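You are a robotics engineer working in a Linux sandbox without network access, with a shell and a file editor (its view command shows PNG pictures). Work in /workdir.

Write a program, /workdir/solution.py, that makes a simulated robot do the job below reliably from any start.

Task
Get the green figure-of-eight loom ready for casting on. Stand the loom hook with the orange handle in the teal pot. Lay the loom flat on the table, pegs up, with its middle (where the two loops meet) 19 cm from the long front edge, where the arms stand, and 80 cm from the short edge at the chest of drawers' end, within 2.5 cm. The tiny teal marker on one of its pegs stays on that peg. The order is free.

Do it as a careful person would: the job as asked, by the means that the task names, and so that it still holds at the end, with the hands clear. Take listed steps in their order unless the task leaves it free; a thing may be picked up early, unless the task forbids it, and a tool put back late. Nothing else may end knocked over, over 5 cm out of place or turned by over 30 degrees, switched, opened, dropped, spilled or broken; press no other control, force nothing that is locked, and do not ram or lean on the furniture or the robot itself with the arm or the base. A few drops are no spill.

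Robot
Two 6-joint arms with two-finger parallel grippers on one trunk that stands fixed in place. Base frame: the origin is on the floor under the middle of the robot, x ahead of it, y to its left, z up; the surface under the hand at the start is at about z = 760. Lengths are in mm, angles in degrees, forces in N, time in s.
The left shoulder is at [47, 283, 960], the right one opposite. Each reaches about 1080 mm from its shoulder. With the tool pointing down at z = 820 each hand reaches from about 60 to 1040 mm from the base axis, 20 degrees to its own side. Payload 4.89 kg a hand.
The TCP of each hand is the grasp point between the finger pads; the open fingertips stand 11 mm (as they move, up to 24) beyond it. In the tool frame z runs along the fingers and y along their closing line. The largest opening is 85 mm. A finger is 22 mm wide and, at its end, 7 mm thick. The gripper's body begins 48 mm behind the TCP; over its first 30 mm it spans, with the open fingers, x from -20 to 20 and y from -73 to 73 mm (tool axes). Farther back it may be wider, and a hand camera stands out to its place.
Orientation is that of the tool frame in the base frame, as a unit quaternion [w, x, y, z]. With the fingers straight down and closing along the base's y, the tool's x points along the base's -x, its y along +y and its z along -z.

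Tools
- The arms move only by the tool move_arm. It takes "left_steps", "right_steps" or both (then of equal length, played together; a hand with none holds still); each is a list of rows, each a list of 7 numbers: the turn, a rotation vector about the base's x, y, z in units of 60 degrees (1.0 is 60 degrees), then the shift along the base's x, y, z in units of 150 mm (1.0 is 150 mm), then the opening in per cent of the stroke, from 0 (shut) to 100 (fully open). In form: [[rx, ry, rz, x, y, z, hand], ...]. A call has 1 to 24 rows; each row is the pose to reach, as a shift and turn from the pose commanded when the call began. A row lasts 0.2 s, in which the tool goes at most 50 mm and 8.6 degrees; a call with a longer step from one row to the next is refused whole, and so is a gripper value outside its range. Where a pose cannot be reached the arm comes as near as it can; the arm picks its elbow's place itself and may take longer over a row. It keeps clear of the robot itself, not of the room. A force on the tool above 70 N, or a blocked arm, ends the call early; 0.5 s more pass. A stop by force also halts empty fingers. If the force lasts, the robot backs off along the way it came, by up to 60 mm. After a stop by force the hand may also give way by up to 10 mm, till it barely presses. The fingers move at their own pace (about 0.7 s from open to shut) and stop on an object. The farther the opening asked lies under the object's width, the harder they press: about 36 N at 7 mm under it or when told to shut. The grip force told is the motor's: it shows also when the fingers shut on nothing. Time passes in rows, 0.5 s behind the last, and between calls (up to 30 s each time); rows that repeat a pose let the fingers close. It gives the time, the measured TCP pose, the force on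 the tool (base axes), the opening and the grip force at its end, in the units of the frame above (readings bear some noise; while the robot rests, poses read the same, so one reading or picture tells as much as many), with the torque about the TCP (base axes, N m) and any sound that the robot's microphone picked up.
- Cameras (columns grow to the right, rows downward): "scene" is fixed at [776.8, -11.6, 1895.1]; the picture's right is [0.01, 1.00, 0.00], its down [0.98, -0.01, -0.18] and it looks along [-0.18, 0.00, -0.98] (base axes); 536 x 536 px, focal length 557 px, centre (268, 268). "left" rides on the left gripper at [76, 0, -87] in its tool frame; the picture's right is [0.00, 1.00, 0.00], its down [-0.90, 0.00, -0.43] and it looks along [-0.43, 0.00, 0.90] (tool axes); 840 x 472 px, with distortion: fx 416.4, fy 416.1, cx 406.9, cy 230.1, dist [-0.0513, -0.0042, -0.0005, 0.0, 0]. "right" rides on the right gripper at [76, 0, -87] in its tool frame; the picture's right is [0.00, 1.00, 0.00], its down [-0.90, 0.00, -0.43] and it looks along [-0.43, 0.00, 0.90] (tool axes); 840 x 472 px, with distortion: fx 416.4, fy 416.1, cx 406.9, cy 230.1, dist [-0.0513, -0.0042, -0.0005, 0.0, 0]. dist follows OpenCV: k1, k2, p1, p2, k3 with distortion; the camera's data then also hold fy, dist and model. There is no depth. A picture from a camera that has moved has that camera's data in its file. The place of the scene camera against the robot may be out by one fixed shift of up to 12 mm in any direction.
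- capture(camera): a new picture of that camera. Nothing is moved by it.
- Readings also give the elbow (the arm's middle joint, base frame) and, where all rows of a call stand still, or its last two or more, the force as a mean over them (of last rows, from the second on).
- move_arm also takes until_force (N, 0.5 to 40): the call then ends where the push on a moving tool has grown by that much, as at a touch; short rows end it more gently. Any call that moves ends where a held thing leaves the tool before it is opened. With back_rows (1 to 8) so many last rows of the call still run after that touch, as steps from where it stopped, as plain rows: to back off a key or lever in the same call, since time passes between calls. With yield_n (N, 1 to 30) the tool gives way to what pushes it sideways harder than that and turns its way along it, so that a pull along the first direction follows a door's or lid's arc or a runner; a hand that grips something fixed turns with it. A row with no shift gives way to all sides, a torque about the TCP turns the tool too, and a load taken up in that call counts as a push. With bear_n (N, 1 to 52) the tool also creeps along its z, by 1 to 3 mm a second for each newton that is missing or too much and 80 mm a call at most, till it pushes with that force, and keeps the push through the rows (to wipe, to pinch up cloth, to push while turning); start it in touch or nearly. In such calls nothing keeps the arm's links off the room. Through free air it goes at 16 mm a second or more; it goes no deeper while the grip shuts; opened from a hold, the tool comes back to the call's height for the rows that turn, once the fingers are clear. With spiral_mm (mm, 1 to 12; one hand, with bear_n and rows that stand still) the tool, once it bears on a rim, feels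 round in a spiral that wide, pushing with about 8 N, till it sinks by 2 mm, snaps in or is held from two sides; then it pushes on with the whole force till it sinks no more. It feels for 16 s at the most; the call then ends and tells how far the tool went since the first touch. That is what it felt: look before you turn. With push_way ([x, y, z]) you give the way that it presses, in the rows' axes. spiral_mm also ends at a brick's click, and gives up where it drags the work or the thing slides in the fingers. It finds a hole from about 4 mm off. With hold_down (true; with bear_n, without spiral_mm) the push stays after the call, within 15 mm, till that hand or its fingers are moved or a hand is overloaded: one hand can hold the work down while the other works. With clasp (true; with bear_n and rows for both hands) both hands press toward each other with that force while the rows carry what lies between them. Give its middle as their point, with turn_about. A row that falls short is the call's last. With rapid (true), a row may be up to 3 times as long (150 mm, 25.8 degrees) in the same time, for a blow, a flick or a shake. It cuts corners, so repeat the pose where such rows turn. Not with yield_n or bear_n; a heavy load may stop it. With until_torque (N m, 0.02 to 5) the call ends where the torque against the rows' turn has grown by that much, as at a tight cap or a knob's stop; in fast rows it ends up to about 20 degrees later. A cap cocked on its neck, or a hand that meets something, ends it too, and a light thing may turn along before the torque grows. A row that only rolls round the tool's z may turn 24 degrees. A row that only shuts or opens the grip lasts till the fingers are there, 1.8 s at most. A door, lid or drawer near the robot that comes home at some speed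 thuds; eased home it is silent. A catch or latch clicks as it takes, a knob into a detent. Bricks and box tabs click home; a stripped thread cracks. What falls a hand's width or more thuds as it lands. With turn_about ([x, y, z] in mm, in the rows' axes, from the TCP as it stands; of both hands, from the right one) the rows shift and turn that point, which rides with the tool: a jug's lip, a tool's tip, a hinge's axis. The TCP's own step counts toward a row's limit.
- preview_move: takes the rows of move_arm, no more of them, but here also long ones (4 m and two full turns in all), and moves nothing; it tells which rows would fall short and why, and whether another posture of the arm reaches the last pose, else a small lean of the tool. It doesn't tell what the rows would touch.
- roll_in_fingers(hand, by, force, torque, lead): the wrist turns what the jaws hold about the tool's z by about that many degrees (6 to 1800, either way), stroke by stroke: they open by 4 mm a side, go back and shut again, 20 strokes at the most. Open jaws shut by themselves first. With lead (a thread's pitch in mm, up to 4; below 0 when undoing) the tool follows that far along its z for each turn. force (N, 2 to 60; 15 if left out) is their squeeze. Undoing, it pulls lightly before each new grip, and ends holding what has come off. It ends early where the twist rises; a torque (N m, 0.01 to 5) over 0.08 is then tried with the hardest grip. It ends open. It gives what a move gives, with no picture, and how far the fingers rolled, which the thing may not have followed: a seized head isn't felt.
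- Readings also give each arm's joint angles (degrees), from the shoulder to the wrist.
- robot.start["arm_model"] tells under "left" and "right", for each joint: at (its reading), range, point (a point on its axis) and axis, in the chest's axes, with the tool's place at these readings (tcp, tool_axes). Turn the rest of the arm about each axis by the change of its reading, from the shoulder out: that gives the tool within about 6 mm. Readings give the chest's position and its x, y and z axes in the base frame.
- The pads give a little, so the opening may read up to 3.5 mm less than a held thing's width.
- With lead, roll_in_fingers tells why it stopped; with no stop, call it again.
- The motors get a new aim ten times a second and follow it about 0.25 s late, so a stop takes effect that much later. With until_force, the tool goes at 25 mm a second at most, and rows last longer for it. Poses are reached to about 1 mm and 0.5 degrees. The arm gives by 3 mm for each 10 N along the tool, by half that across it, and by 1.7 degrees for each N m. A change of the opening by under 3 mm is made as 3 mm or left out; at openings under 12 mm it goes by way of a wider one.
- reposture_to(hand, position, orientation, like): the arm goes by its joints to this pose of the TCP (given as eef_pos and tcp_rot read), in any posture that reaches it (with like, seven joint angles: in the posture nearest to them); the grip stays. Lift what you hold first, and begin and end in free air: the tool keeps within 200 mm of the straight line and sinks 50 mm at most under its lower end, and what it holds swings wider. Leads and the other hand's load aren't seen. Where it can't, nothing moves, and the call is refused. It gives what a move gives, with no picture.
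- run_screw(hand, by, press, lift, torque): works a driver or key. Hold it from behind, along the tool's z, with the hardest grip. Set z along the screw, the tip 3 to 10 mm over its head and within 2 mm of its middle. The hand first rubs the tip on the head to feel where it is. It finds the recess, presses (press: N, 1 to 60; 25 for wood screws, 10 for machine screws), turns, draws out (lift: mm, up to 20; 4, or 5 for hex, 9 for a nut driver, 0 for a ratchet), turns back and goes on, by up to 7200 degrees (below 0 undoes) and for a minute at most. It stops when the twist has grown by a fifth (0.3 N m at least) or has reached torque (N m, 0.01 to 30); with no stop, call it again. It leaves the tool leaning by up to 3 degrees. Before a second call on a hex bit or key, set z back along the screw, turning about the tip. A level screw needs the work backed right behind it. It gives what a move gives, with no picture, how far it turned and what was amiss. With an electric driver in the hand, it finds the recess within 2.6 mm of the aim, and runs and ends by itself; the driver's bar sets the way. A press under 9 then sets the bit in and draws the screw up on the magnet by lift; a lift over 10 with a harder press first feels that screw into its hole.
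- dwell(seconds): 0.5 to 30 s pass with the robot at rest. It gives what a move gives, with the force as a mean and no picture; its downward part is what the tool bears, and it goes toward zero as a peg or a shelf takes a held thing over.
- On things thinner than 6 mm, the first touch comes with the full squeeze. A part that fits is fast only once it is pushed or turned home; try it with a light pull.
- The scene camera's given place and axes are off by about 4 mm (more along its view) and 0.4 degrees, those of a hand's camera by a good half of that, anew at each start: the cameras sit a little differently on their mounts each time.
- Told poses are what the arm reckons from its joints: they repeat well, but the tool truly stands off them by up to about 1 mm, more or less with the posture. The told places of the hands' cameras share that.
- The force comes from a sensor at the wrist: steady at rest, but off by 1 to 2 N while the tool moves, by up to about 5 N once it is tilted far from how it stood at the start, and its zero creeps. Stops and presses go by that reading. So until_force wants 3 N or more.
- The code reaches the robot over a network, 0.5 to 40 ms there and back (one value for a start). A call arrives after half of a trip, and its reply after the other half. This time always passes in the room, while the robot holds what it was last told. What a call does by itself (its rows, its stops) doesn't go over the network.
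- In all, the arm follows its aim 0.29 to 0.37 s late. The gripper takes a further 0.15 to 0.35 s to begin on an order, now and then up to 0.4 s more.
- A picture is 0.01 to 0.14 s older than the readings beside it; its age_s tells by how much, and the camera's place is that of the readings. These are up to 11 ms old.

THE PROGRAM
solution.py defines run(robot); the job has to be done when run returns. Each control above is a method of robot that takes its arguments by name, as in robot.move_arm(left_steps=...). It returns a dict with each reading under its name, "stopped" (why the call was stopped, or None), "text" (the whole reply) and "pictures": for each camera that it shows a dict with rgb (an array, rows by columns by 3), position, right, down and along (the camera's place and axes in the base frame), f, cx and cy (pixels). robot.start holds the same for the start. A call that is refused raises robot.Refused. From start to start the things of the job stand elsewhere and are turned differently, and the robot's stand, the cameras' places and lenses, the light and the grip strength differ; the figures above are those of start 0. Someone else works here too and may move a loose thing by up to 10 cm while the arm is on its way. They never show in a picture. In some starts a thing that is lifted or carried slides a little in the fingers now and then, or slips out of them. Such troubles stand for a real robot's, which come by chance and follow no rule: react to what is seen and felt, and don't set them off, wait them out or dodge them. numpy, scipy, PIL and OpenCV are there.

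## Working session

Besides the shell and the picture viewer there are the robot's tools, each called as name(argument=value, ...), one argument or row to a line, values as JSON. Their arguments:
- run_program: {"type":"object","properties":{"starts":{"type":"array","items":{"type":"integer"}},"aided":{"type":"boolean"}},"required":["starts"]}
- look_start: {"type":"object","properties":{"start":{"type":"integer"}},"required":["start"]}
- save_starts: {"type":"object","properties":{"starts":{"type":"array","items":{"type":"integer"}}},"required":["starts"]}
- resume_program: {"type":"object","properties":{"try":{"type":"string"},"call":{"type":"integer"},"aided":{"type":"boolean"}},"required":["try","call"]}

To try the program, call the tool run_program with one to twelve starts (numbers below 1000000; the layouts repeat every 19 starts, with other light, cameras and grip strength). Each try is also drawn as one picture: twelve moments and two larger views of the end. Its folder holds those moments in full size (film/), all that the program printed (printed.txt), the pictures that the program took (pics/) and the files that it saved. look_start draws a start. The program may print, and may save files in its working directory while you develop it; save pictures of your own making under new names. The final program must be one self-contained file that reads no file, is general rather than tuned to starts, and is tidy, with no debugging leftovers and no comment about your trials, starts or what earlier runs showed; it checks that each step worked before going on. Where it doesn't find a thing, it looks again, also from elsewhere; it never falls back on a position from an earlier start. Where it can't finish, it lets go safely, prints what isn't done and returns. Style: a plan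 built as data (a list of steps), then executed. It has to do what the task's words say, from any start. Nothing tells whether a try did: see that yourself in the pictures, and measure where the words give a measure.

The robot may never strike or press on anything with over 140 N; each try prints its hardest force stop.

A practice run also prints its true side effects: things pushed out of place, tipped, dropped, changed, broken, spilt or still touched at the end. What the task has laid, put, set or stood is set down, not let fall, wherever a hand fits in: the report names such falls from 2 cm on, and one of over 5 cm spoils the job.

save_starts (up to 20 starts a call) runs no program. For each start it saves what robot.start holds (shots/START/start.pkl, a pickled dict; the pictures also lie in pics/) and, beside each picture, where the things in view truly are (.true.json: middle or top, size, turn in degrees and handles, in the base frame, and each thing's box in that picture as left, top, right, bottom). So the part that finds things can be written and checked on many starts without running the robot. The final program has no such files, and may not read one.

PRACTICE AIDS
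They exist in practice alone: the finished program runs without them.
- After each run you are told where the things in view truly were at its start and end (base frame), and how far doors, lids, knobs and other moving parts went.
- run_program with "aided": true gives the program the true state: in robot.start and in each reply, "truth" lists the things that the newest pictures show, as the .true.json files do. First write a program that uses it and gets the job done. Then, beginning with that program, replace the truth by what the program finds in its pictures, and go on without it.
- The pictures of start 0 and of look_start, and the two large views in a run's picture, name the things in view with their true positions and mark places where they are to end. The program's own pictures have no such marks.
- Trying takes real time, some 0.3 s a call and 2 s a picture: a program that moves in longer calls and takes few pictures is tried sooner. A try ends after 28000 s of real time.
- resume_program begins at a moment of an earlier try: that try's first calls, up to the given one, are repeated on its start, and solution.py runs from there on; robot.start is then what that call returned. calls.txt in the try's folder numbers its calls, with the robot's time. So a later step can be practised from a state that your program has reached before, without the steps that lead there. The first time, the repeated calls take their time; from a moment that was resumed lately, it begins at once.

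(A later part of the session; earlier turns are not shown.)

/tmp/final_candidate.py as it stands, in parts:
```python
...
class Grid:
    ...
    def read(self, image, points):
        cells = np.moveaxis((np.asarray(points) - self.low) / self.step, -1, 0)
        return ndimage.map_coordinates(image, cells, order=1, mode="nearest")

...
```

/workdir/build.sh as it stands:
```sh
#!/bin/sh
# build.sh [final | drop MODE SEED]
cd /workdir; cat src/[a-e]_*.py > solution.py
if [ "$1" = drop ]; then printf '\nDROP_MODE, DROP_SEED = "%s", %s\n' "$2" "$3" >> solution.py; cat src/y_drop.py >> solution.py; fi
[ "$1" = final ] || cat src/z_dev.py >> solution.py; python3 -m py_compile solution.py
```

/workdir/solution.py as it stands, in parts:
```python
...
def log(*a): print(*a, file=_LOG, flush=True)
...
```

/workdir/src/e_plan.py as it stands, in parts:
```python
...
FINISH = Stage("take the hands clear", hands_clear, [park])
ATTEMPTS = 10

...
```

View /workdir/pics/a.png

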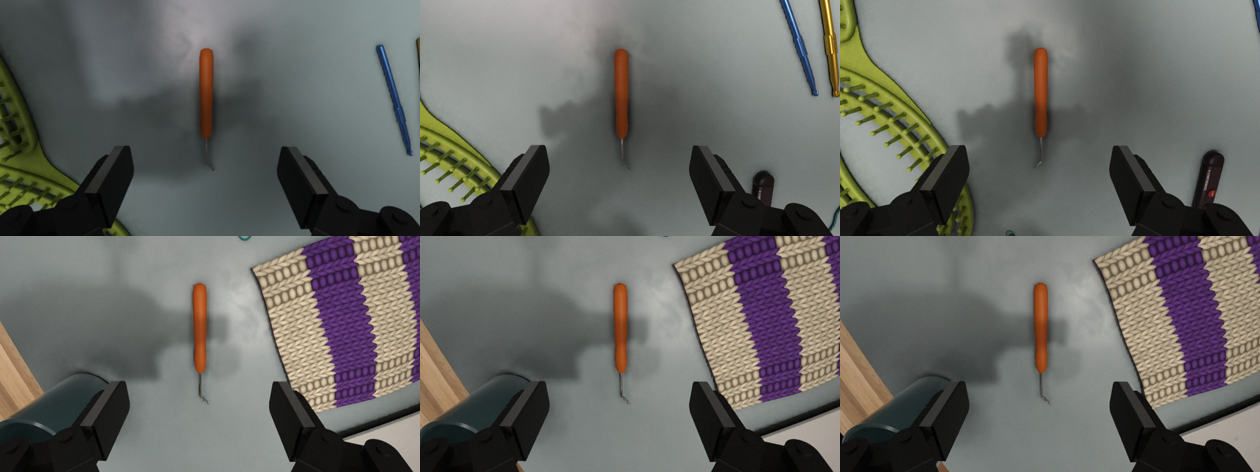

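run_program(
  starts=[301,302,303,304,305],
)

```text
start 301: the program ran to its end; ended at 175 s after 101 calls; force stops 0; side effects: none; picture: runs/026_start301/film.png
truly, at the start (base frame, mm): loom hook middle [880.0, 186.0, 766.0], turned -90.0 degrees; hook pot middle [488.0, -228.0, 808.0], turned 5.0 degrees; serpentine knitting loom middle [792.0, 150.0, 777.0], turned -90.0 degrees; craft table front top [490.0, 150.0, 760.0], turned -90.0 degrees; ring stitch marker middle [645.0, -185.0, 761.0], turned -90.0 degrees; oval stitch marker middle [654.0, -133.0, 761.0], turned -93.0 degrees; ring stitch marker middle [690.0, -172.0, 761.0], turned -60.0 degrees; ring stitch marker middle [735.0, -178.0, 761.0], turned -30.0 degrees
truly, at the end (base frame, mm): loom hook middle [495.0, -247.0, 830.0], turned -76.0 degrees; hook pot middle [488.0, -228.0, 808.0], turned 5.0 degrees; serpentine knitting loom middle [549.0, 147.0, 777.0], turned -108.0 degrees; craft table front top [490.0, 150.0, 760.0], turned -90.0 degrees
truly, parts that move: yarn scale tare button slides from 0 (shut) to 2 (open) mm: -0 at the start, -0 to -0 on the way, -0 at the end; spot key slides from 0 (shut) to 1 (open) mm: -0 at the start, -0 to -0 on the way, -0 at the end; lamp key slides from 0 (shut) to 1 (open) mm: -0 at the start, -0 to -0 on the way, -0 at the end; reset key slides from 0 (shut) to 1 (open) mm: -0 at the start, -0 to -0 on the way, -0 at the end; count key slides from 0 (shut) to 1 (open) mm: -0 at the start, -0 to -0 on the way, -0 at the end
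lay the loom in its place: CUT set_loom_down
stand the hook in the pot: CUT carry_hook
stand the hook in the pot: CUT release_hook
Done.

start 302: the program ran to its end; ended at 219 s after 132 calls; force stops 0; side effects: none; picture: runs/026_start302/film.png
truly, at the start (base frame, mm): loom hook middle [830.0, 186.0, 766.0], turned -90.0 degrees; hook pot middle [355.0, -242.0, 808.0], turned -126.0 degrees; serpentine knitting loom middle [742.0, 149.0, 777.0], turned -90.0 degrees; craft table front top [440.0, 150.0, 760.0], turned -90.0 degrees; knitted swatch middle [693.0, -313.0, 765.0], its own corners [[590.0, -218.0, 765.0], [592.0, -405.0, 765.0], [790.0, -403.0, 765.0], [787.0, -216.0, 765.0]], 100% lying open; ring stitch marker middle [595.0, -185.0, 761.0], turned -90.0 degrees; ring stitch marker middle [640.0, -172.0, 761.0], turned -60.0 degrees; ring stitch marker middle [685.0, -178.0, 761.0], turned -30.0 degrees; coil stitch marker middle [605.0, -134.0, 761.0], turned -90.0 degrees; oval stitch marker middle [604.0, -133.0, 761.0], turned -93.0 degrees; spot key middle [865.0, -179.0, 773.0], slid to -0.0 (shut 0.0, open 1.0); lamp key middle [872.0, -158.0, 773.0], slid to -0.0 (shut 0.0, open 1.0); lamp remote middle [873.0, -153.0, 766.0], turned -110.0 degrees
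truly, at the end (base frame, mm): loom hook middle [358.0, -261.0, 830.0], turned -86.0 degrees; hook pot middle [355.0, -242.0, 808.0], turned -126.0 degrees; serpentine knitting loom middle [505.0, 150.0, 777.0], turned -108.0 degrees; craft table front top [440.0, 150.0, 760.0], turned -90.0 degrees; yarn scale tare button middle [614.0, -590.0, 779.0], slid to -0.0 (shut 0.0, open 2.0); reset key middle [635.0, 611.0, 777.0], slid to -0.0 (shut 0.0, open 1.0)
truly, parts that move: spot key slides from 0 (shut) to 1 (open) mm: -0 at the start, -0 to -0 on the way, -0 at the end; lamp key slides from 0 (shut) to 1 (open) mm: -0 at the start, -0 to -0 on the way, -0 at the end; yarn scale tare button slides from 0 (shut) to 2 (open) mm: -0 at the start, -0 to -0 on the way, -0 at the end; reset key slides from 0 (shut) to 1 (open) mm: -0 at the start, -0 to -0 on the way, -0 at the end; count key slides from 0 (shut) to 1 (open) mm: -0 at the start, -0 to -0 on the way, -0 at the end
lay the loom in its place: CUT set_loom_down
lay the loom in its place: CUT set_loom_down
stand the hook in the pot: CUT carry_hook
stand the hook in the pot: the hook is not in the hand
stand the hook in the pot: CUT release_hook
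Done.

start 303: the program ran to its end; ended at 388 s after 255 calls; force stops 0; side effects: none; picture: runs/026_start303/film.png
truly, at the start (base frame, mm): loom hook middle [780.0, 236.0, 766.0], turned -90.0 degrees; hook pot middle [363.0, -379.0, 808.0], turned 135.0 degrees; serpentine knitting loom middle [692.0, 199.0, 777.0], turned -90.0 degrees; craft table front top [390.0, 200.0, 760.0], turned -90.0 degrees; ring stitch marker middle [545.0, -135.0, 761.0], turned -90.0 degrees; ring stitch marker middle [590.0, -122.0, 761.0], turned -60.0 degrees; knitted swatch middle [644.0, -263.0, 765.0], its own corners [[540.0, -168.0, 765.0], [542.0, -355.0, 765.0], [740.0, -353.0, 765.0], [737.0, -166.0, 765.0]], 100% lying open; coil stitch marker middle [555.0, -83.0, 761.0], turned -90.0 degrees; oval stitch marker middle [554.0, -83.0, 761.0], turned -93.0 degrees; ring stitch marker middle [635.0, -128.0, 761.0], turned -30.0 degrees
truly, at the end (base frame, mm): loom hook middle [367.0, -398.0, 829.0], turned -69.0 degrees; hook pot middle [363.0, -379.0, 808.0], turned 135.0 degrees; serpentine knitting loom middle [454.0, 199.0, 777.0], turned -107.0 degrees; craft table front top [390.0, 200.0, 760.0], turned -90.0 degrees; reset key middle [585.0, 661.0, 777.0], slid to -0.0 (shut 0.0, open 1.0); count key middle [600.0, 678.0, 777.0], slid to -0.0 (shut 0.0, open 1.0); yarn scale tare button middle [564.0, -540.0, 779.0], slid to -0.0 (shut 0.0, open 2.0); row counter middle [610.0, 670.0, 768.0], turned -97.0 degrees; yarn needle middle [608.0, 605.0, 762.0], turned 6.0 degrees
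truly, parts that move: yarn scale tare button slides from 0 (shut) to 2 (open) mm: -0 at the start, -0 to -0 on the way, -0 at the end; spot key slides from 0 (shut) to 1 (open) mm: -0 at the start, -0 to -0 on the way, -0 at the end; lamp key slides from 0 (shut) to 1 (open) mm: -0 at the start, -0 to -0 on the way, -0 at the end; reset key slides from 0 (shut) to 1 (open) mm: -0 at the start, -0 to -0 on the way, -0 at the end; count key slides from 0 (shut) to 1 (open) mm: -0 at the start, -0 to -0 on the way, -0 at the end
lay the loom in its place: a move was stopped: stopped in row 10 (left hand): the held thing left the tool; the commanded pose is now the measured one
lay the loom in its place: CUT set_loom_down
lay the loom in its place: CUT set_loom_down
lay the loom in its place: a move was stopped: stopped in row 19 (right hand): the held thing left the tool; the commanded pose is now the measured one
stand the hook in the pot: CUT aim_at_pot
stand the hook in the pot: a move was stopped: stopped in row 15 (left hand): the held thing left the tool; the commanded pose is now the measured one
stand the hook in the pot: CUT lower_hook
stand the hook in the pot: a move was stopped: stopped in row 14 (left hand): the held thing left the tool; the commanded pose is now the measured one
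stand the hook in the pot: CUT grip_hook
stand the hook in the pot: CUT carry_hook
stand the hook in the pot: the hook is not in the hand
Done.

start 304: the program ran to its end; ended at 258 s after 154 calls; force stops 0; side effects: none; picture: runs/026_start304/film.png
truly, at the start (base frame, mm): loom hook middle [880.0, 186.0, 766.0], turned -90.0 degrees; hook pot middle [541.0, -293.0, 808.0], turned -75.0 degrees; serpentine knitting loom middle [792.0, 150.0, 777.0], turned -90.0 degrees; craft table front top [490.0, 150.0, 760.0], turned -90.0 degrees; oval stitch marker middle [654.0, -133.0, 761.0], turned -93.0 degrees; ring stitch marker middle [645.0, -185.0, 761.0], turned -90.0 degrees; ring stitch marker middle [690.0, -172.0, 761.0], turned -60.0 degrees; yarn needle middle [708.0, 555.0, 762.0], turned 6.0 degrees; ring stitch marker middle [735.0, -178.0, 761.0], turned -30.0 degrees; reset key middle [685.0, 612.0, 777.0], slid to -0.0 (shut 0.0, open 1.0); count key middle [700.0, 628.0, 777.0], slid to -0.0 (shut 0.0, open 1.0); row counter middle [710.0, 620.0, 768.0], turned -97.0 degrees; coil stitch marker middle [738.0, 65.0, 772.0], turned -90.0 degrees; knitted swatch middle [744.0, -313.0, 765.0], its own corners [[640.0, -218.0, 765.0], [642.0, -405.0, 765.0], [840.0, -403.0, 765.0], [837.0, -216.0, 765.0]], 100% lying open
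truly, at the end (base frame, mm): loom hook middle [549.0, -311.0, 829.0], turned -77.0 degrees; hook pot middle [541.0, -293.0, 808.0], turned -74.0 degrees; serpentine knitting loom middle [548.0, 156.0, 777.0], turned -107.0 degrees; craft table front top [490.0, 150.0, 760.0], turned -90.0 degrees
truly, parts that move: reset key slides from 0 (shut) to 1 (open) mm: -0 at the start, -0 to -0 on the way, -0 at the end; count key slides from 0 (shut) to 1 (open) mm: -0 at the start, -0 to -0 on the way, -0 at the end; yarn scale tare button slides from 0 (shut) to 2 (open) mm: -0 at the start, -0 to -0 on the way, -0 at the end; spot key slides from 0 (shut) to 1 (open) mm: -0 at the start, -0 to -0 on the way, -0 at the end; lamp key slides from 0 (shut) to 1 (open) mm: -0 at the start, -0 to -0 on the way, -0 at the end
lay the loom in its place: CUT choose_place
lay the loom in its place: CUT carry_loom
lay the loom in its place: CUT set_loom_down
stand the hook in the pot: CUT lower_hook
stand the hook in the pot: CUT put_hook_down
stand the hook in the pot: CUT let_go
stand the hook in the pot: CUT grip_hook
Done.

start 305: the program ran to its end; ended at 245 s after 148 calls; force stops 0; side effects: none; picture: runs/026_start305/film.png
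truly, at the start (base frame, mm): loom hook middle [880.0, 186.0, 766.0], turned -90.0 degrees; hook pot middle [431.0, -356.0, 808.0], turned -84.0 degrees; serpentine knitting loom middle [792.0, 149.0, 777.0], turned -90.0 degrees; craft table front top [490.0, 150.0, 760.0], turned -90.0 degrees; ring stitch marker middle [645.0, -185.0, 761.0], turned -90.0 degrees; ring stitch marker middle [690.0, -172.0, 761.0], turned -60.0 degrees; coil stitch marker middle [655.0, -134.0, 761.0], turned -90.0 degrees; oval stitch marker middle [654.0, -133.0, 761.0], turned -93.0 degrees; ring stitch marker middle [735.0, -178.0, 761.0], turned -30.0 degrees; knitted swatch middle [743.0, -313.0, 765.0], its own corners [[640.0, -218.0, 765.0], [642.0, -405.0, 765.0], [840.0, -403.0, 765.0], [837.0, -216.0, 765.0]], 100% lying open; spot key middle [915.0, -179.0, 773.0], slid to -0.0 (shut 0.0, open 1.0); lamp key middle [922.0, -158.0, 773.0], slid to -0.0 (shut 0.0, open 1.0); coil stitch marker middle [738.0, 65.0, 772.0], turned -90.0 degrees; lamp remote middle [923.0, -153.0, 766.0], turned -110.0 degrees
truly, at the end (base frame, mm): loom hook middle [436.0, -375.0, 830.0], turned -84.0 degrees; hook pot middle [431.0, -356.0, 808.0], turned -84.0 degrees; serpentine knitting loom middle [552.0, 147.0, 777.0], turned -108.0 degrees; craft table front top [490.0, 150.0, 760.0], turned -90.0 degrees
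truly, parts that move: spot key slides from 0 (shut) to 1 (open) mm: -0 at the start, -0 to -0 on the way, -0 at the end; lamp key slides from 0 (shut) to 1 (open) mm: -0 at the start, -0 to -0 on the way, -0 at the end; yarn scale tare button slides from 0 (shut) to 2 (open) mm: -0 at the start, -0 to -0 on the way, -0 at the end; reset key slides from 0 (shut) to 1 (open) mm: -0 at the start, -0 to -0 on the way, -0 at the end; count key slides from 0 (shut) to 1 (open) mm: -0 at the start, -0 to -0 on the way, -0 at the end
lay the loom in its place: CUT grip_loom
lay the loom in its place: CUT set_loom_down
stand the hook in the pot: CUT grip_hook
stand the hook in the pot: CUT carry_hook
stand the hook in the pot: CUT release_hook
see that the loom is still in its place: CUT loom_in_place
Done.
```

```bash
cd /workdir && sed -i 's/^ATTEMPTS = 10/ATTEMPTS = 14/' src/e_plan.py && ./build.sh final && cp solution.py /tmp/final_candidate.py && grep -c "development\|CUT\|_chaos\|log(\"\|test drop" solution.py; awk 'length>120' solution.py; tail -62 solution.py
```

```text
0
    arms.shift([hand], arms.turn(hand).apply([0.0, 0.0, -70.0]) + 10.0 * UP, pace=8.0)
    arms.opening[hand] = OPEN
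    arms.follow({hand: [arms.pose(hand) + [0, 0, 90, 0, 0]]})
    arms.travel(**{hand: parking(hand)})


# ---------------------------------------------------------------- the plan

def let_go(job):
    """Put down what the fingers were last shut on; lift the hands clear and open them."""
    arms = job.arms
    if 0.0 in arms.opening.values():
        job.put_down(job)
    for hand in HANDS:
        if arms.opening[hand] < OPEN:
            arms.follow({hand: [arms.raised(hand, arms.pose(hand), OVER_THE_RIM_Z)]})
            arms.grip([hand], OPEN)


def park(job):
    job.arms.travel(**{hand: parking(hand) for hand in HANDS})


def hands_clear(job):
    return all(np.linalg.norm(job.arms.pose(hand) - parking(hand)) < 30.0 for hand in HANDS)


Stage = namedtuple("Stage", "aim holds steps")

LOOM_STEPS = [choose_place, hover_over_loom, grip_loom, carry_loom, set_loom_down]
HOOK_STEPS = [find_hook, hover_over_hook, make_hook_handy, grip_hook, carry_hook, seat_hook, release_hook]
PLAN = [
    Stage("measure the table", table_measured, [measure_table]),
    Stage("lay the loom in its place", loom_in_place, LOOM_STEPS),
    Stage("stand the hook in the pot", hook_in_pot, HOOK_STEPS),
    Stage("see that the loom is still in its place", loom_in_place, LOOM_STEPS),
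]
FINISH = Stage("take the hands clear", hands_clear, [park])
ATTEMPTS = 14


def carry_out(job, stage):
    """Go through a stage's steps until its check holds; after a setback, let go and begin again."""
    for job.attempt in range(ATTEMPTS + 1):
        try:
            let_go(job)
            if stage.holds(job):
                return True
            if job.attempt < ATTEMPTS:
                for step in stage.steps:
                    step(job)
        except (Setback, job.arms.robot.Refused) as trouble:
            print(f"{stage.aim}: {trouble}")
    return False


def run(robot):
    job = Job(robot)
    undone = list(itertools.dropwhile(lambda stage: carry_out(job, stage), PLAN))
    if not carry_out(job, FINISH):
        undone.append(FINISH)
    print("Not done: " + "; ".join(stage.aim for stage in undone) if undone else "Done.")
```

```bash
cd /workdir && cmp solution.py /tmp/final_candidate.py && echo same && wc -l solution.py && python3 -c "import ast;ast.parse(open('solution.py').read())" && cat solution.py | sed -n 1,330p
```

```text
same
1097 solution.py
"""Lay the figure-of-eight loom in its place and stand the loom hook in the teal pot.

Lengths are in mm, angles in degrees, places in the base frame. A hand's pose is
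[x, y, z, yaw, pitch]: with both angles at zero the fingers point down, close along y
and have the camera on the robot's side; pitch tips them toward the camera's side.
"""
import itertools
from collections import namedtuple

import cv2
import numpy as np
from scipy import ndimage, optimize
from scipy.interpolate import CubicSpline
from scipy.spatial import distance
from scipy.spatial.transform import Rotation

# The job.
FROM_FRONT_EDGE = 190.0
FROM_SHORT_EDGE = 800.0
TABLE_Z = 760.0

# The loom: the line between its two rails, from the middle to one end of the S.
# The other half is the same, turned about the middle.
HALF_TRACK = np.array([[0, 0], [32, 34], [75, 61], [133, 74], [198, 64], [252, 26],
                       [255, -17], [213, -58], [154, -72], [94, -70], [43, -55]], float)
TRACK_WIDTH = 44.0
RAIL_Z = TABLE_Z + 7.0
PEG_Z = TABLE_Z + 34.0

# The hook and the pot.
HOOK_LENGTH = 138.0
HANDLE_LENGTH = 97.0
HANDLE_Z = TABLE_Z + 5.5
POT_OUTER, POT_INNER = 38.7, 35.0
RIM_Z = TABLE_Z + 95.0
POT_FLOOR_Z = TABLE_Z + 9.0

# The hands.
HANDS = ("left", "right")
OPEN = 85.0
FINGER_HALF_WIDTH = 11.0
CAMERA_IN_TOOL = np.array([76.0, 0.0, -87.0])
CAMERA_SLANT = 25.5
WRIST_IN_TOOL = np.array([0.0, 0.0, -280.0])
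OVER_THE_RIM_Z = RIM_Z + 44.0
TRAVEL_Z = TABLE_Z + 210.0
WRIST_REACH = 865.0
UP = np.array([0.0, 0.0, 1.0])


class Setback(Exception):
    """A step did not work out; its stage can be begun again."""


# ---------------------------------------------------------------- geometry

def heading(degrees):
    return np.array([np.cos(np.radians(degrees)), np.sin(np.radians(degrees))])


def azimuth(vector):
    return np.degrees(np.arctan2(vector[1], vector[0]))


def turned(points, degrees):
    c, s = heading(degrees)
    return np.asarray(points) @ np.array([[c, s], [-s, c]])


def nearest_angle(angle, to, period=360.0):
    return to + (angle - to + period / 2) % period - period / 2


def at_height(points, z):
    points = np.asarray(points, float)
    return np.concatenate([points, np.full(points.shape[:-1] + (1,), z)], axis=-1)


def tool_turn(yaw, pitch):
    return Rotation.from_euler("ZY", [yaw, pitch + 180.0], degrees=True)


def tool_pose(place, yaw, pitch, point=(0.0, 0.0, 0.0)):
    """The pose that brings a point of the tool frame to a place."""
    return np.array([*(np.asarray(place) - tool_turn(yaw, pitch).apply(point)), yaw, pitch])


def camera_pose(eye, yaw=0.0, slant=0.0):
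    """The pose from which the camera at `eye` looks toward `yaw`, `slant` off straight down."""
    return tool_pose(eye, yaw, CAMERA_SLANT - slant, CAMERA_IN_TOOL)


def fingertip_reach(opening):
    """How far the fingertips stand beyond the TCP; they swing forward as they close."""
    return np.interp(opening, [15.0, 30.0, 45.0, 60.0, 72.0, OPEN], [24.0, 23.6, 22.0, 19.0, 15.6, 11.0])


def track_outline(count=160):
    """Points along the loom's track and their unit normals, in the loom's frame."""
    knots = np.vstack([-HALF_TRACK[:0:-1], HALF_TRACK])
    run = np.r_[0.0, np.cumsum(np.linalg.norm(np.diff(knots, axis=0), axis=1))]
    spline, along = CubicSpline(run, knots), np.linspace(0.0, run[-1], count)
    tangents = spline(along, 1)
    return spline(along), turned(tangents / np.linalg.norm(tangents, axis=1, keepdims=True), 90.0)


TRACK, TRACK_NORMALS = track_outline()


def on_loom(loom, points):
    """Points of the loom's frame on the table, for a loom at (x, y, yaw)."""
    return loom[:2] + turned(points, loom[2])


def beside_track(*offsets):
    return np.vstack([TRACK + offset * TRACK_NORMALS for offset in offsets])


class Grid:
    """A raster over the table's plane; rows run along x, columns along y."""

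    def __init__(self, low, high, step):
        self.low, self.step = np.asarray(low, float), step
        axes = [np.arange(a, b, step) for a, b in zip(self.low, high)]
        self.points = np.stack(np.meshgrid(*axes, indexing="ij"), axis=-1)

    def read(self, image, points):
        cells = np.moveaxis((np.asarray(points) - self.low) / self.step, -1, 0)
        return ndimage.map_coordinates(image, cells, order=1, mode="nearest")

    def peak(self, image):
        cell = np.unravel_index(np.argmax(image), image.shape)
        return self.points[cell], image[cell]


WORK_AREA = ((150.0, -800.0), (1150.0, 800.0))


# ---------------------------------------------------------------- seeing

class View:
    """A hand camera's picture, with its colours taken relative to the table top's.

    The camera's first view, which is mostly table, tells the later ones its colour cast and where the fingers are.
    """

    def __init__(self, picture, first=None):
        self.eye = np.asarray(picture["position"], float)
        self.axes = np.array([picture[name] for name in ("right", "down", "along")], float)
        self.focal = np.array([picture["f"], picture.get("fy", picture["f"])])
        self.centre = np.array([picture["cx"], picture["cy"]])
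        self.dist = np.asarray(picture.get("dist", np.zeros(5)), float)
        level = np.log(cv2.GaussianBlur(picture["rgb"].astype(np.float32), (0, 0), 0.7) + 4.0)
        self.light, tint = level[..., 1].copy(), level[..., :2] - level[..., 1:]
        plain = self.light > np.median(self.light) - 0.3
        if first is not None:
            plain &= (abs(tint - first.cast) < 0.14).all(axis=-1)
        self.cast = np.median(tint[plain], axis=0) if first is None or plain.mean() > 0.05 else first.cast
        self.red, self.yellow = np.moveaxis(tint - self.cast, -1, 0)
        self.clear = np.ones(plain.shape, bool) if first is None else first.clear

    def project(self, points):
        local = (np.asarray(points, float) - self.eye) @ self.axes.T
        x, y = np.moveaxis(local[..., :2] / np.maximum(local[..., 2:], 1e-3), -1, 0)
        k1, k2, p1, p2, k3 = self.dist
        r2 = np.minimum(x * x + y * y, 2.5)
        gain = 1.0 + r2 * (k1 + r2 * (k2 + r2 * k3))
        bent = [x * gain + 2 * p1 * x * y + p2 * (r2 + 2 * x * x),
                y * gain + 2 * p2 * x * y + p1 * (r2 + 2 * y * y)]
        return np.stack(bent, axis=-1) * self.focal + self.centre

    def sample(self, image, points):
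        """An image's values where these points appear; NaN where they are out of sight."""
        pixels = np.moveaxis(self.project(points)[..., ::-1], -1, 0)
        shown = np.where(self.clear, image, np.nan).astype(np.float32)
        return ndimage.map_coordinates(shown, pixels, order=1, cval=np.nan)

    def onto_plane(self, pixels, origin, normal):
        flat = ((np.asarray(pixels, float) - self.centre) / self.focal).reshape(-1, 1, 2)
        flat = cv2.undistortPoints(flat, np.eye(3), self.dist).reshape(-1, 2)
        rays = at_height(flat, 1.0) @ self.axes
        return self.eye + rays * (((origin - self.eye) @ normal) / (rays @ normal))[:, None]

    def green(self):
        return (self.yellow > 0.42) & (self.red < 0.17)

    def orange(self):
        return (self.red > 0.4) & (self.yellow > 0.27)

    def teal(self):
        return (self.red < -0.12) & (abs(self.yellow + 0.03) < 0.17)


def first_view(start, hand):
    """A hand camera's view at the start, without the part that its own open fingers hide."""
    view = View(start["pictures"][hand])
    turn = Rotation.from_quat(np.roll(start[hand + "_tcp_rot"], -1))
    mask = np.zeros(view.light.shape, np.uint8)
    boxes = [((-14, 14), (40, 54), (-30, 14)), ((-14, 14), (40, 64), (-40, -3)), ((-16, 16), (38, 78), (-65, -32))]
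    for box, side in itertools.product(boxes, (-1, 1)):
        corners = np.array(list(itertools.product(*box)), float) * [1, side, 1]
        pixels = view.project(start[hand + "_eef_pos"] + turn.apply(corners))
        cv2.fillConvexPoly(mask, cv2.convexHull(pixels.round().astype(np.int32)), 1)
    view.clear = mask == 0
    return view


def edge_along(view, origin, direction):
    """Where, going out from a place on the table, its top gives way to the wooden floor."""
    steps = np.arange(0.0, 650.0)
    line = origin + steps[:, None] * direction
    strip = line[:, None] + np.arange(-6.0, 7.0, 2.0)[:, None] * turned(direction, 90.0)
    warmth = view.sample(view.red + np.minimum(view.yellow, view.red), at_height(strip, TABLE_Z)).mean(axis=1)
    for i in np.flatnonzero(warmth[15:-25] > 0.17) + 15:
        inside, outside = np.median(warmth[i - 15:i - 3]), np.median(warmth[i + 2:i + 12])
        if inside < 0.15 and outside - inside > 0.17 and warmth[i:i + 25].min() > 0.12:
            return line[i - 4 + np.argmax(warmth[i - 4:i + 12] > (inside + outside) / 2)]
    return None


def find_front_edge(views):
    """A point on the table's front edge and the unit vector from it into the table."""
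    hits = [edge_along(view, view.eye[:2] + [40.0, across], heading(180.0))
            for view in views for across in range(-360, 361, 30)]
    hits = np.array([hit for hit in hits if hit is not None])
    best = np.zeros(len(hits), bool)
    for a, b in itertools.combinations(hits, 2):
        if abs(b[1] - a[1]) > 200.0:
            close = abs((hits - a) @ heading(azimuth(b - a) + 90.0)) < 4.0
            best = close if close.sum() > best.sum() else best
    if best.sum() < 12:
        return None
    slope, offset = np.polyfit(hits[best, 1], hits[best, 0], 1)
    return np.array([offset, 0.0]), heading(azimuth([1.0, -slope]))


def find_corner(view, point, inward):
    """Where the front edge meets the short edge on the robot's right, by the chest of drawers."""
    outward = turned(inward, -90.0)
    under = point + ((view.eye[:2] - point) @ outward - 150.0) * outward
    hits = [edge_along(view, under + depth * inward, outward) for depth in range(15, 180, 15)]
    runs = np.array([(hit - point) @ outward for hit in hits if hit is not None])
    if len(runs) < 4 or (abs(runs - np.median(runs)) < 4.0).sum() < 4:
        return None
    return point + np.median(runs) * outward


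def find_loom(views):
    """The loom's (x, y, yaw) if it lies flat with its pegs up, else None."""
    rails, gaps = beside_track(-18.0, -10.0, 10.0, 18.0), beside_track(-27.0, -2.0, 2.0, 27.0)
    grid = Grid(*WORK_AREA, 2.0)
    votes = np.array([view.sample(view.green() * 2.0 - 1.0, at_height(grid.points, RAIL_Z)) for view in views])
    seen = np.isfinite(votes).sum(axis=0)
    green = (np.nansum(votes, axis=0) / np.maximum(seen, 1)).astype(np.float32)

    coarse, guesses = Grid(*WORK_AREA, 6.0), []
    small = grid.read(ndimage.gaussian_filter(green, 2.0), coarse.points)
    for yaw in range(0, 180, 3):
        kernel = np.zeros((111, 111), np.float32)
        for points, weight in ((rails, 1.0), (beside_track(-40.0, 40.0), -2.0)):
            np.add.at(kernel, tuple((turned(points, yaw) / coarse.step + 55).round().astype(int).T), weight)
        place, score = coarse.peak(cv2.filter2D(small, -1, kernel, borderType=cv2.BORDER_CONSTANT))
        guesses.append((score, *place, yaw))
    loom = np.array(max(guesses)[1:], float)

    def misfit(pose, image):
        return grid.read(image, on_loom(pose, gaps)).mean() - grid.read(image, on_loom(pose, rails)).mean()

    for blur in (2.0, 0.8):
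        simplex = loom + np.vstack([np.zeros(3), np.diag([3.0, 3.0, 1.0])])
        loom = optimize.minimize(misfit, loom, args=(ndimage.gaussian_filter(green, blur),), method="Nelder-Mead",
                                 options={"initial_simplex": simplex, "xatol": 0.05, "fatol": 1e-4}).x
    share = grid.read((seen > 0).astype(np.float32), on_loom(loom, rails)).mean()
    return loom if share > 0.3 and -misfit(loom, green) > 1.05 * share else None


def orange_patches(view, origin, normal, least=150):
    """The points of each orange patch of at least so many pixels, taken to lie in a plane."""
    mask = cv2.morphologyEx(view.orange().astype(np.uint8), cv2.MORPH_CLOSE, np.ones((5, 5), np.uint8))
    _, labels, stats, _ = cv2.connectedComponentsWithStats(mask)
    for label in np.flatnonzero(stats[1:, cv2.CC_STAT_AREA] >= least) + 1:
        yield view.onto_plane(np.argwhere(labels == label)[:, ::-1], origin, normal)


def orange_bars(view, origin, normal):
    """The orange patches as bars in a plane: (one end, the other end, width)."""
    for points in orange_patches(view, origin, normal):
        middle = points.mean(axis=0)
        along, across, _ = np.linalg.svd(points - middle, full_matrices=False)[2]
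        first, last = np.percentile((points - middle) @ along, [0.2, 99.8])
        width = np.ptp(np.percentile((points - middle) @ across, [2, 98]))
        yield middle + first * along, middle + last * along, width


def shaft_contrast(view, end, outward):
    """How clearly a thin line goes on from this end of the handle."""
    across = np.cross(UP, outward)
    patch = end + np.arange(4.0, 28.0)[:, None, None] * outward + np.arange(-7.0, 7.1, 0.5)[:, None] * across
    light = view.sample(view.light, patch)
    ridges = np.nan_to_num(light[:, 6:-6] - (light[:, :-12] + light[:, 12:]) / 2)
    return abs(np.median(ridges, axis=0)).max()


def find_handle(view):
    """The lying handle's (butt, neck), taken to be at the table's level, or None."""
    bars = [(abs(np.linalg.norm(b - a) - HANDLE_LENGTH), a, b)
            for a, b, width in orange_bars(view, HANDLE_Z * UP, UP) if 8.0 < width < 24.0]
    if not bars or min(bar[0] for bar in bars) > 22.0:
        return None
    _, a, b = min(bars, key=lambda bar: bar[0])
    along = (b - a) / np.linalg.norm(b - a)
    return np.array((a, b) if shaft_contrast(view, b, along) > shaft_contrast(view, a, -along) else (b, a))


def triangulate(eyes, points):
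    """The point nearest to the lines of sight from the eyes through the points."""
    rays = [(point - eye) / np.linalg.norm(point - eye) for eye, point in zip(eyes, points)]
    across = [np.eye(3) - np.outer(ray, ray) for ray in rays]
    return np.linalg.solve(sum(across), sum(matrix @ eye for matrix, eye in zip(across, eyes)))


def find_handle_in_depth(view, side_view):
    """The handle's (butt, neck), raised where the second view shows that it lies on something, or None."""
    handle, again = find_handle(view), find_handle(side_view)
    if handle is None or again is None:
        return handle
    if np.subtract(*handle) @ np.subtract(*again) < 0.0:
        again = again[::-1]
    ends = np.array([triangulate([view.eye, side_view.eye], points) for points in zip(handle, again)])
    rise = ends[:, 2] - HANDLE_Z
```

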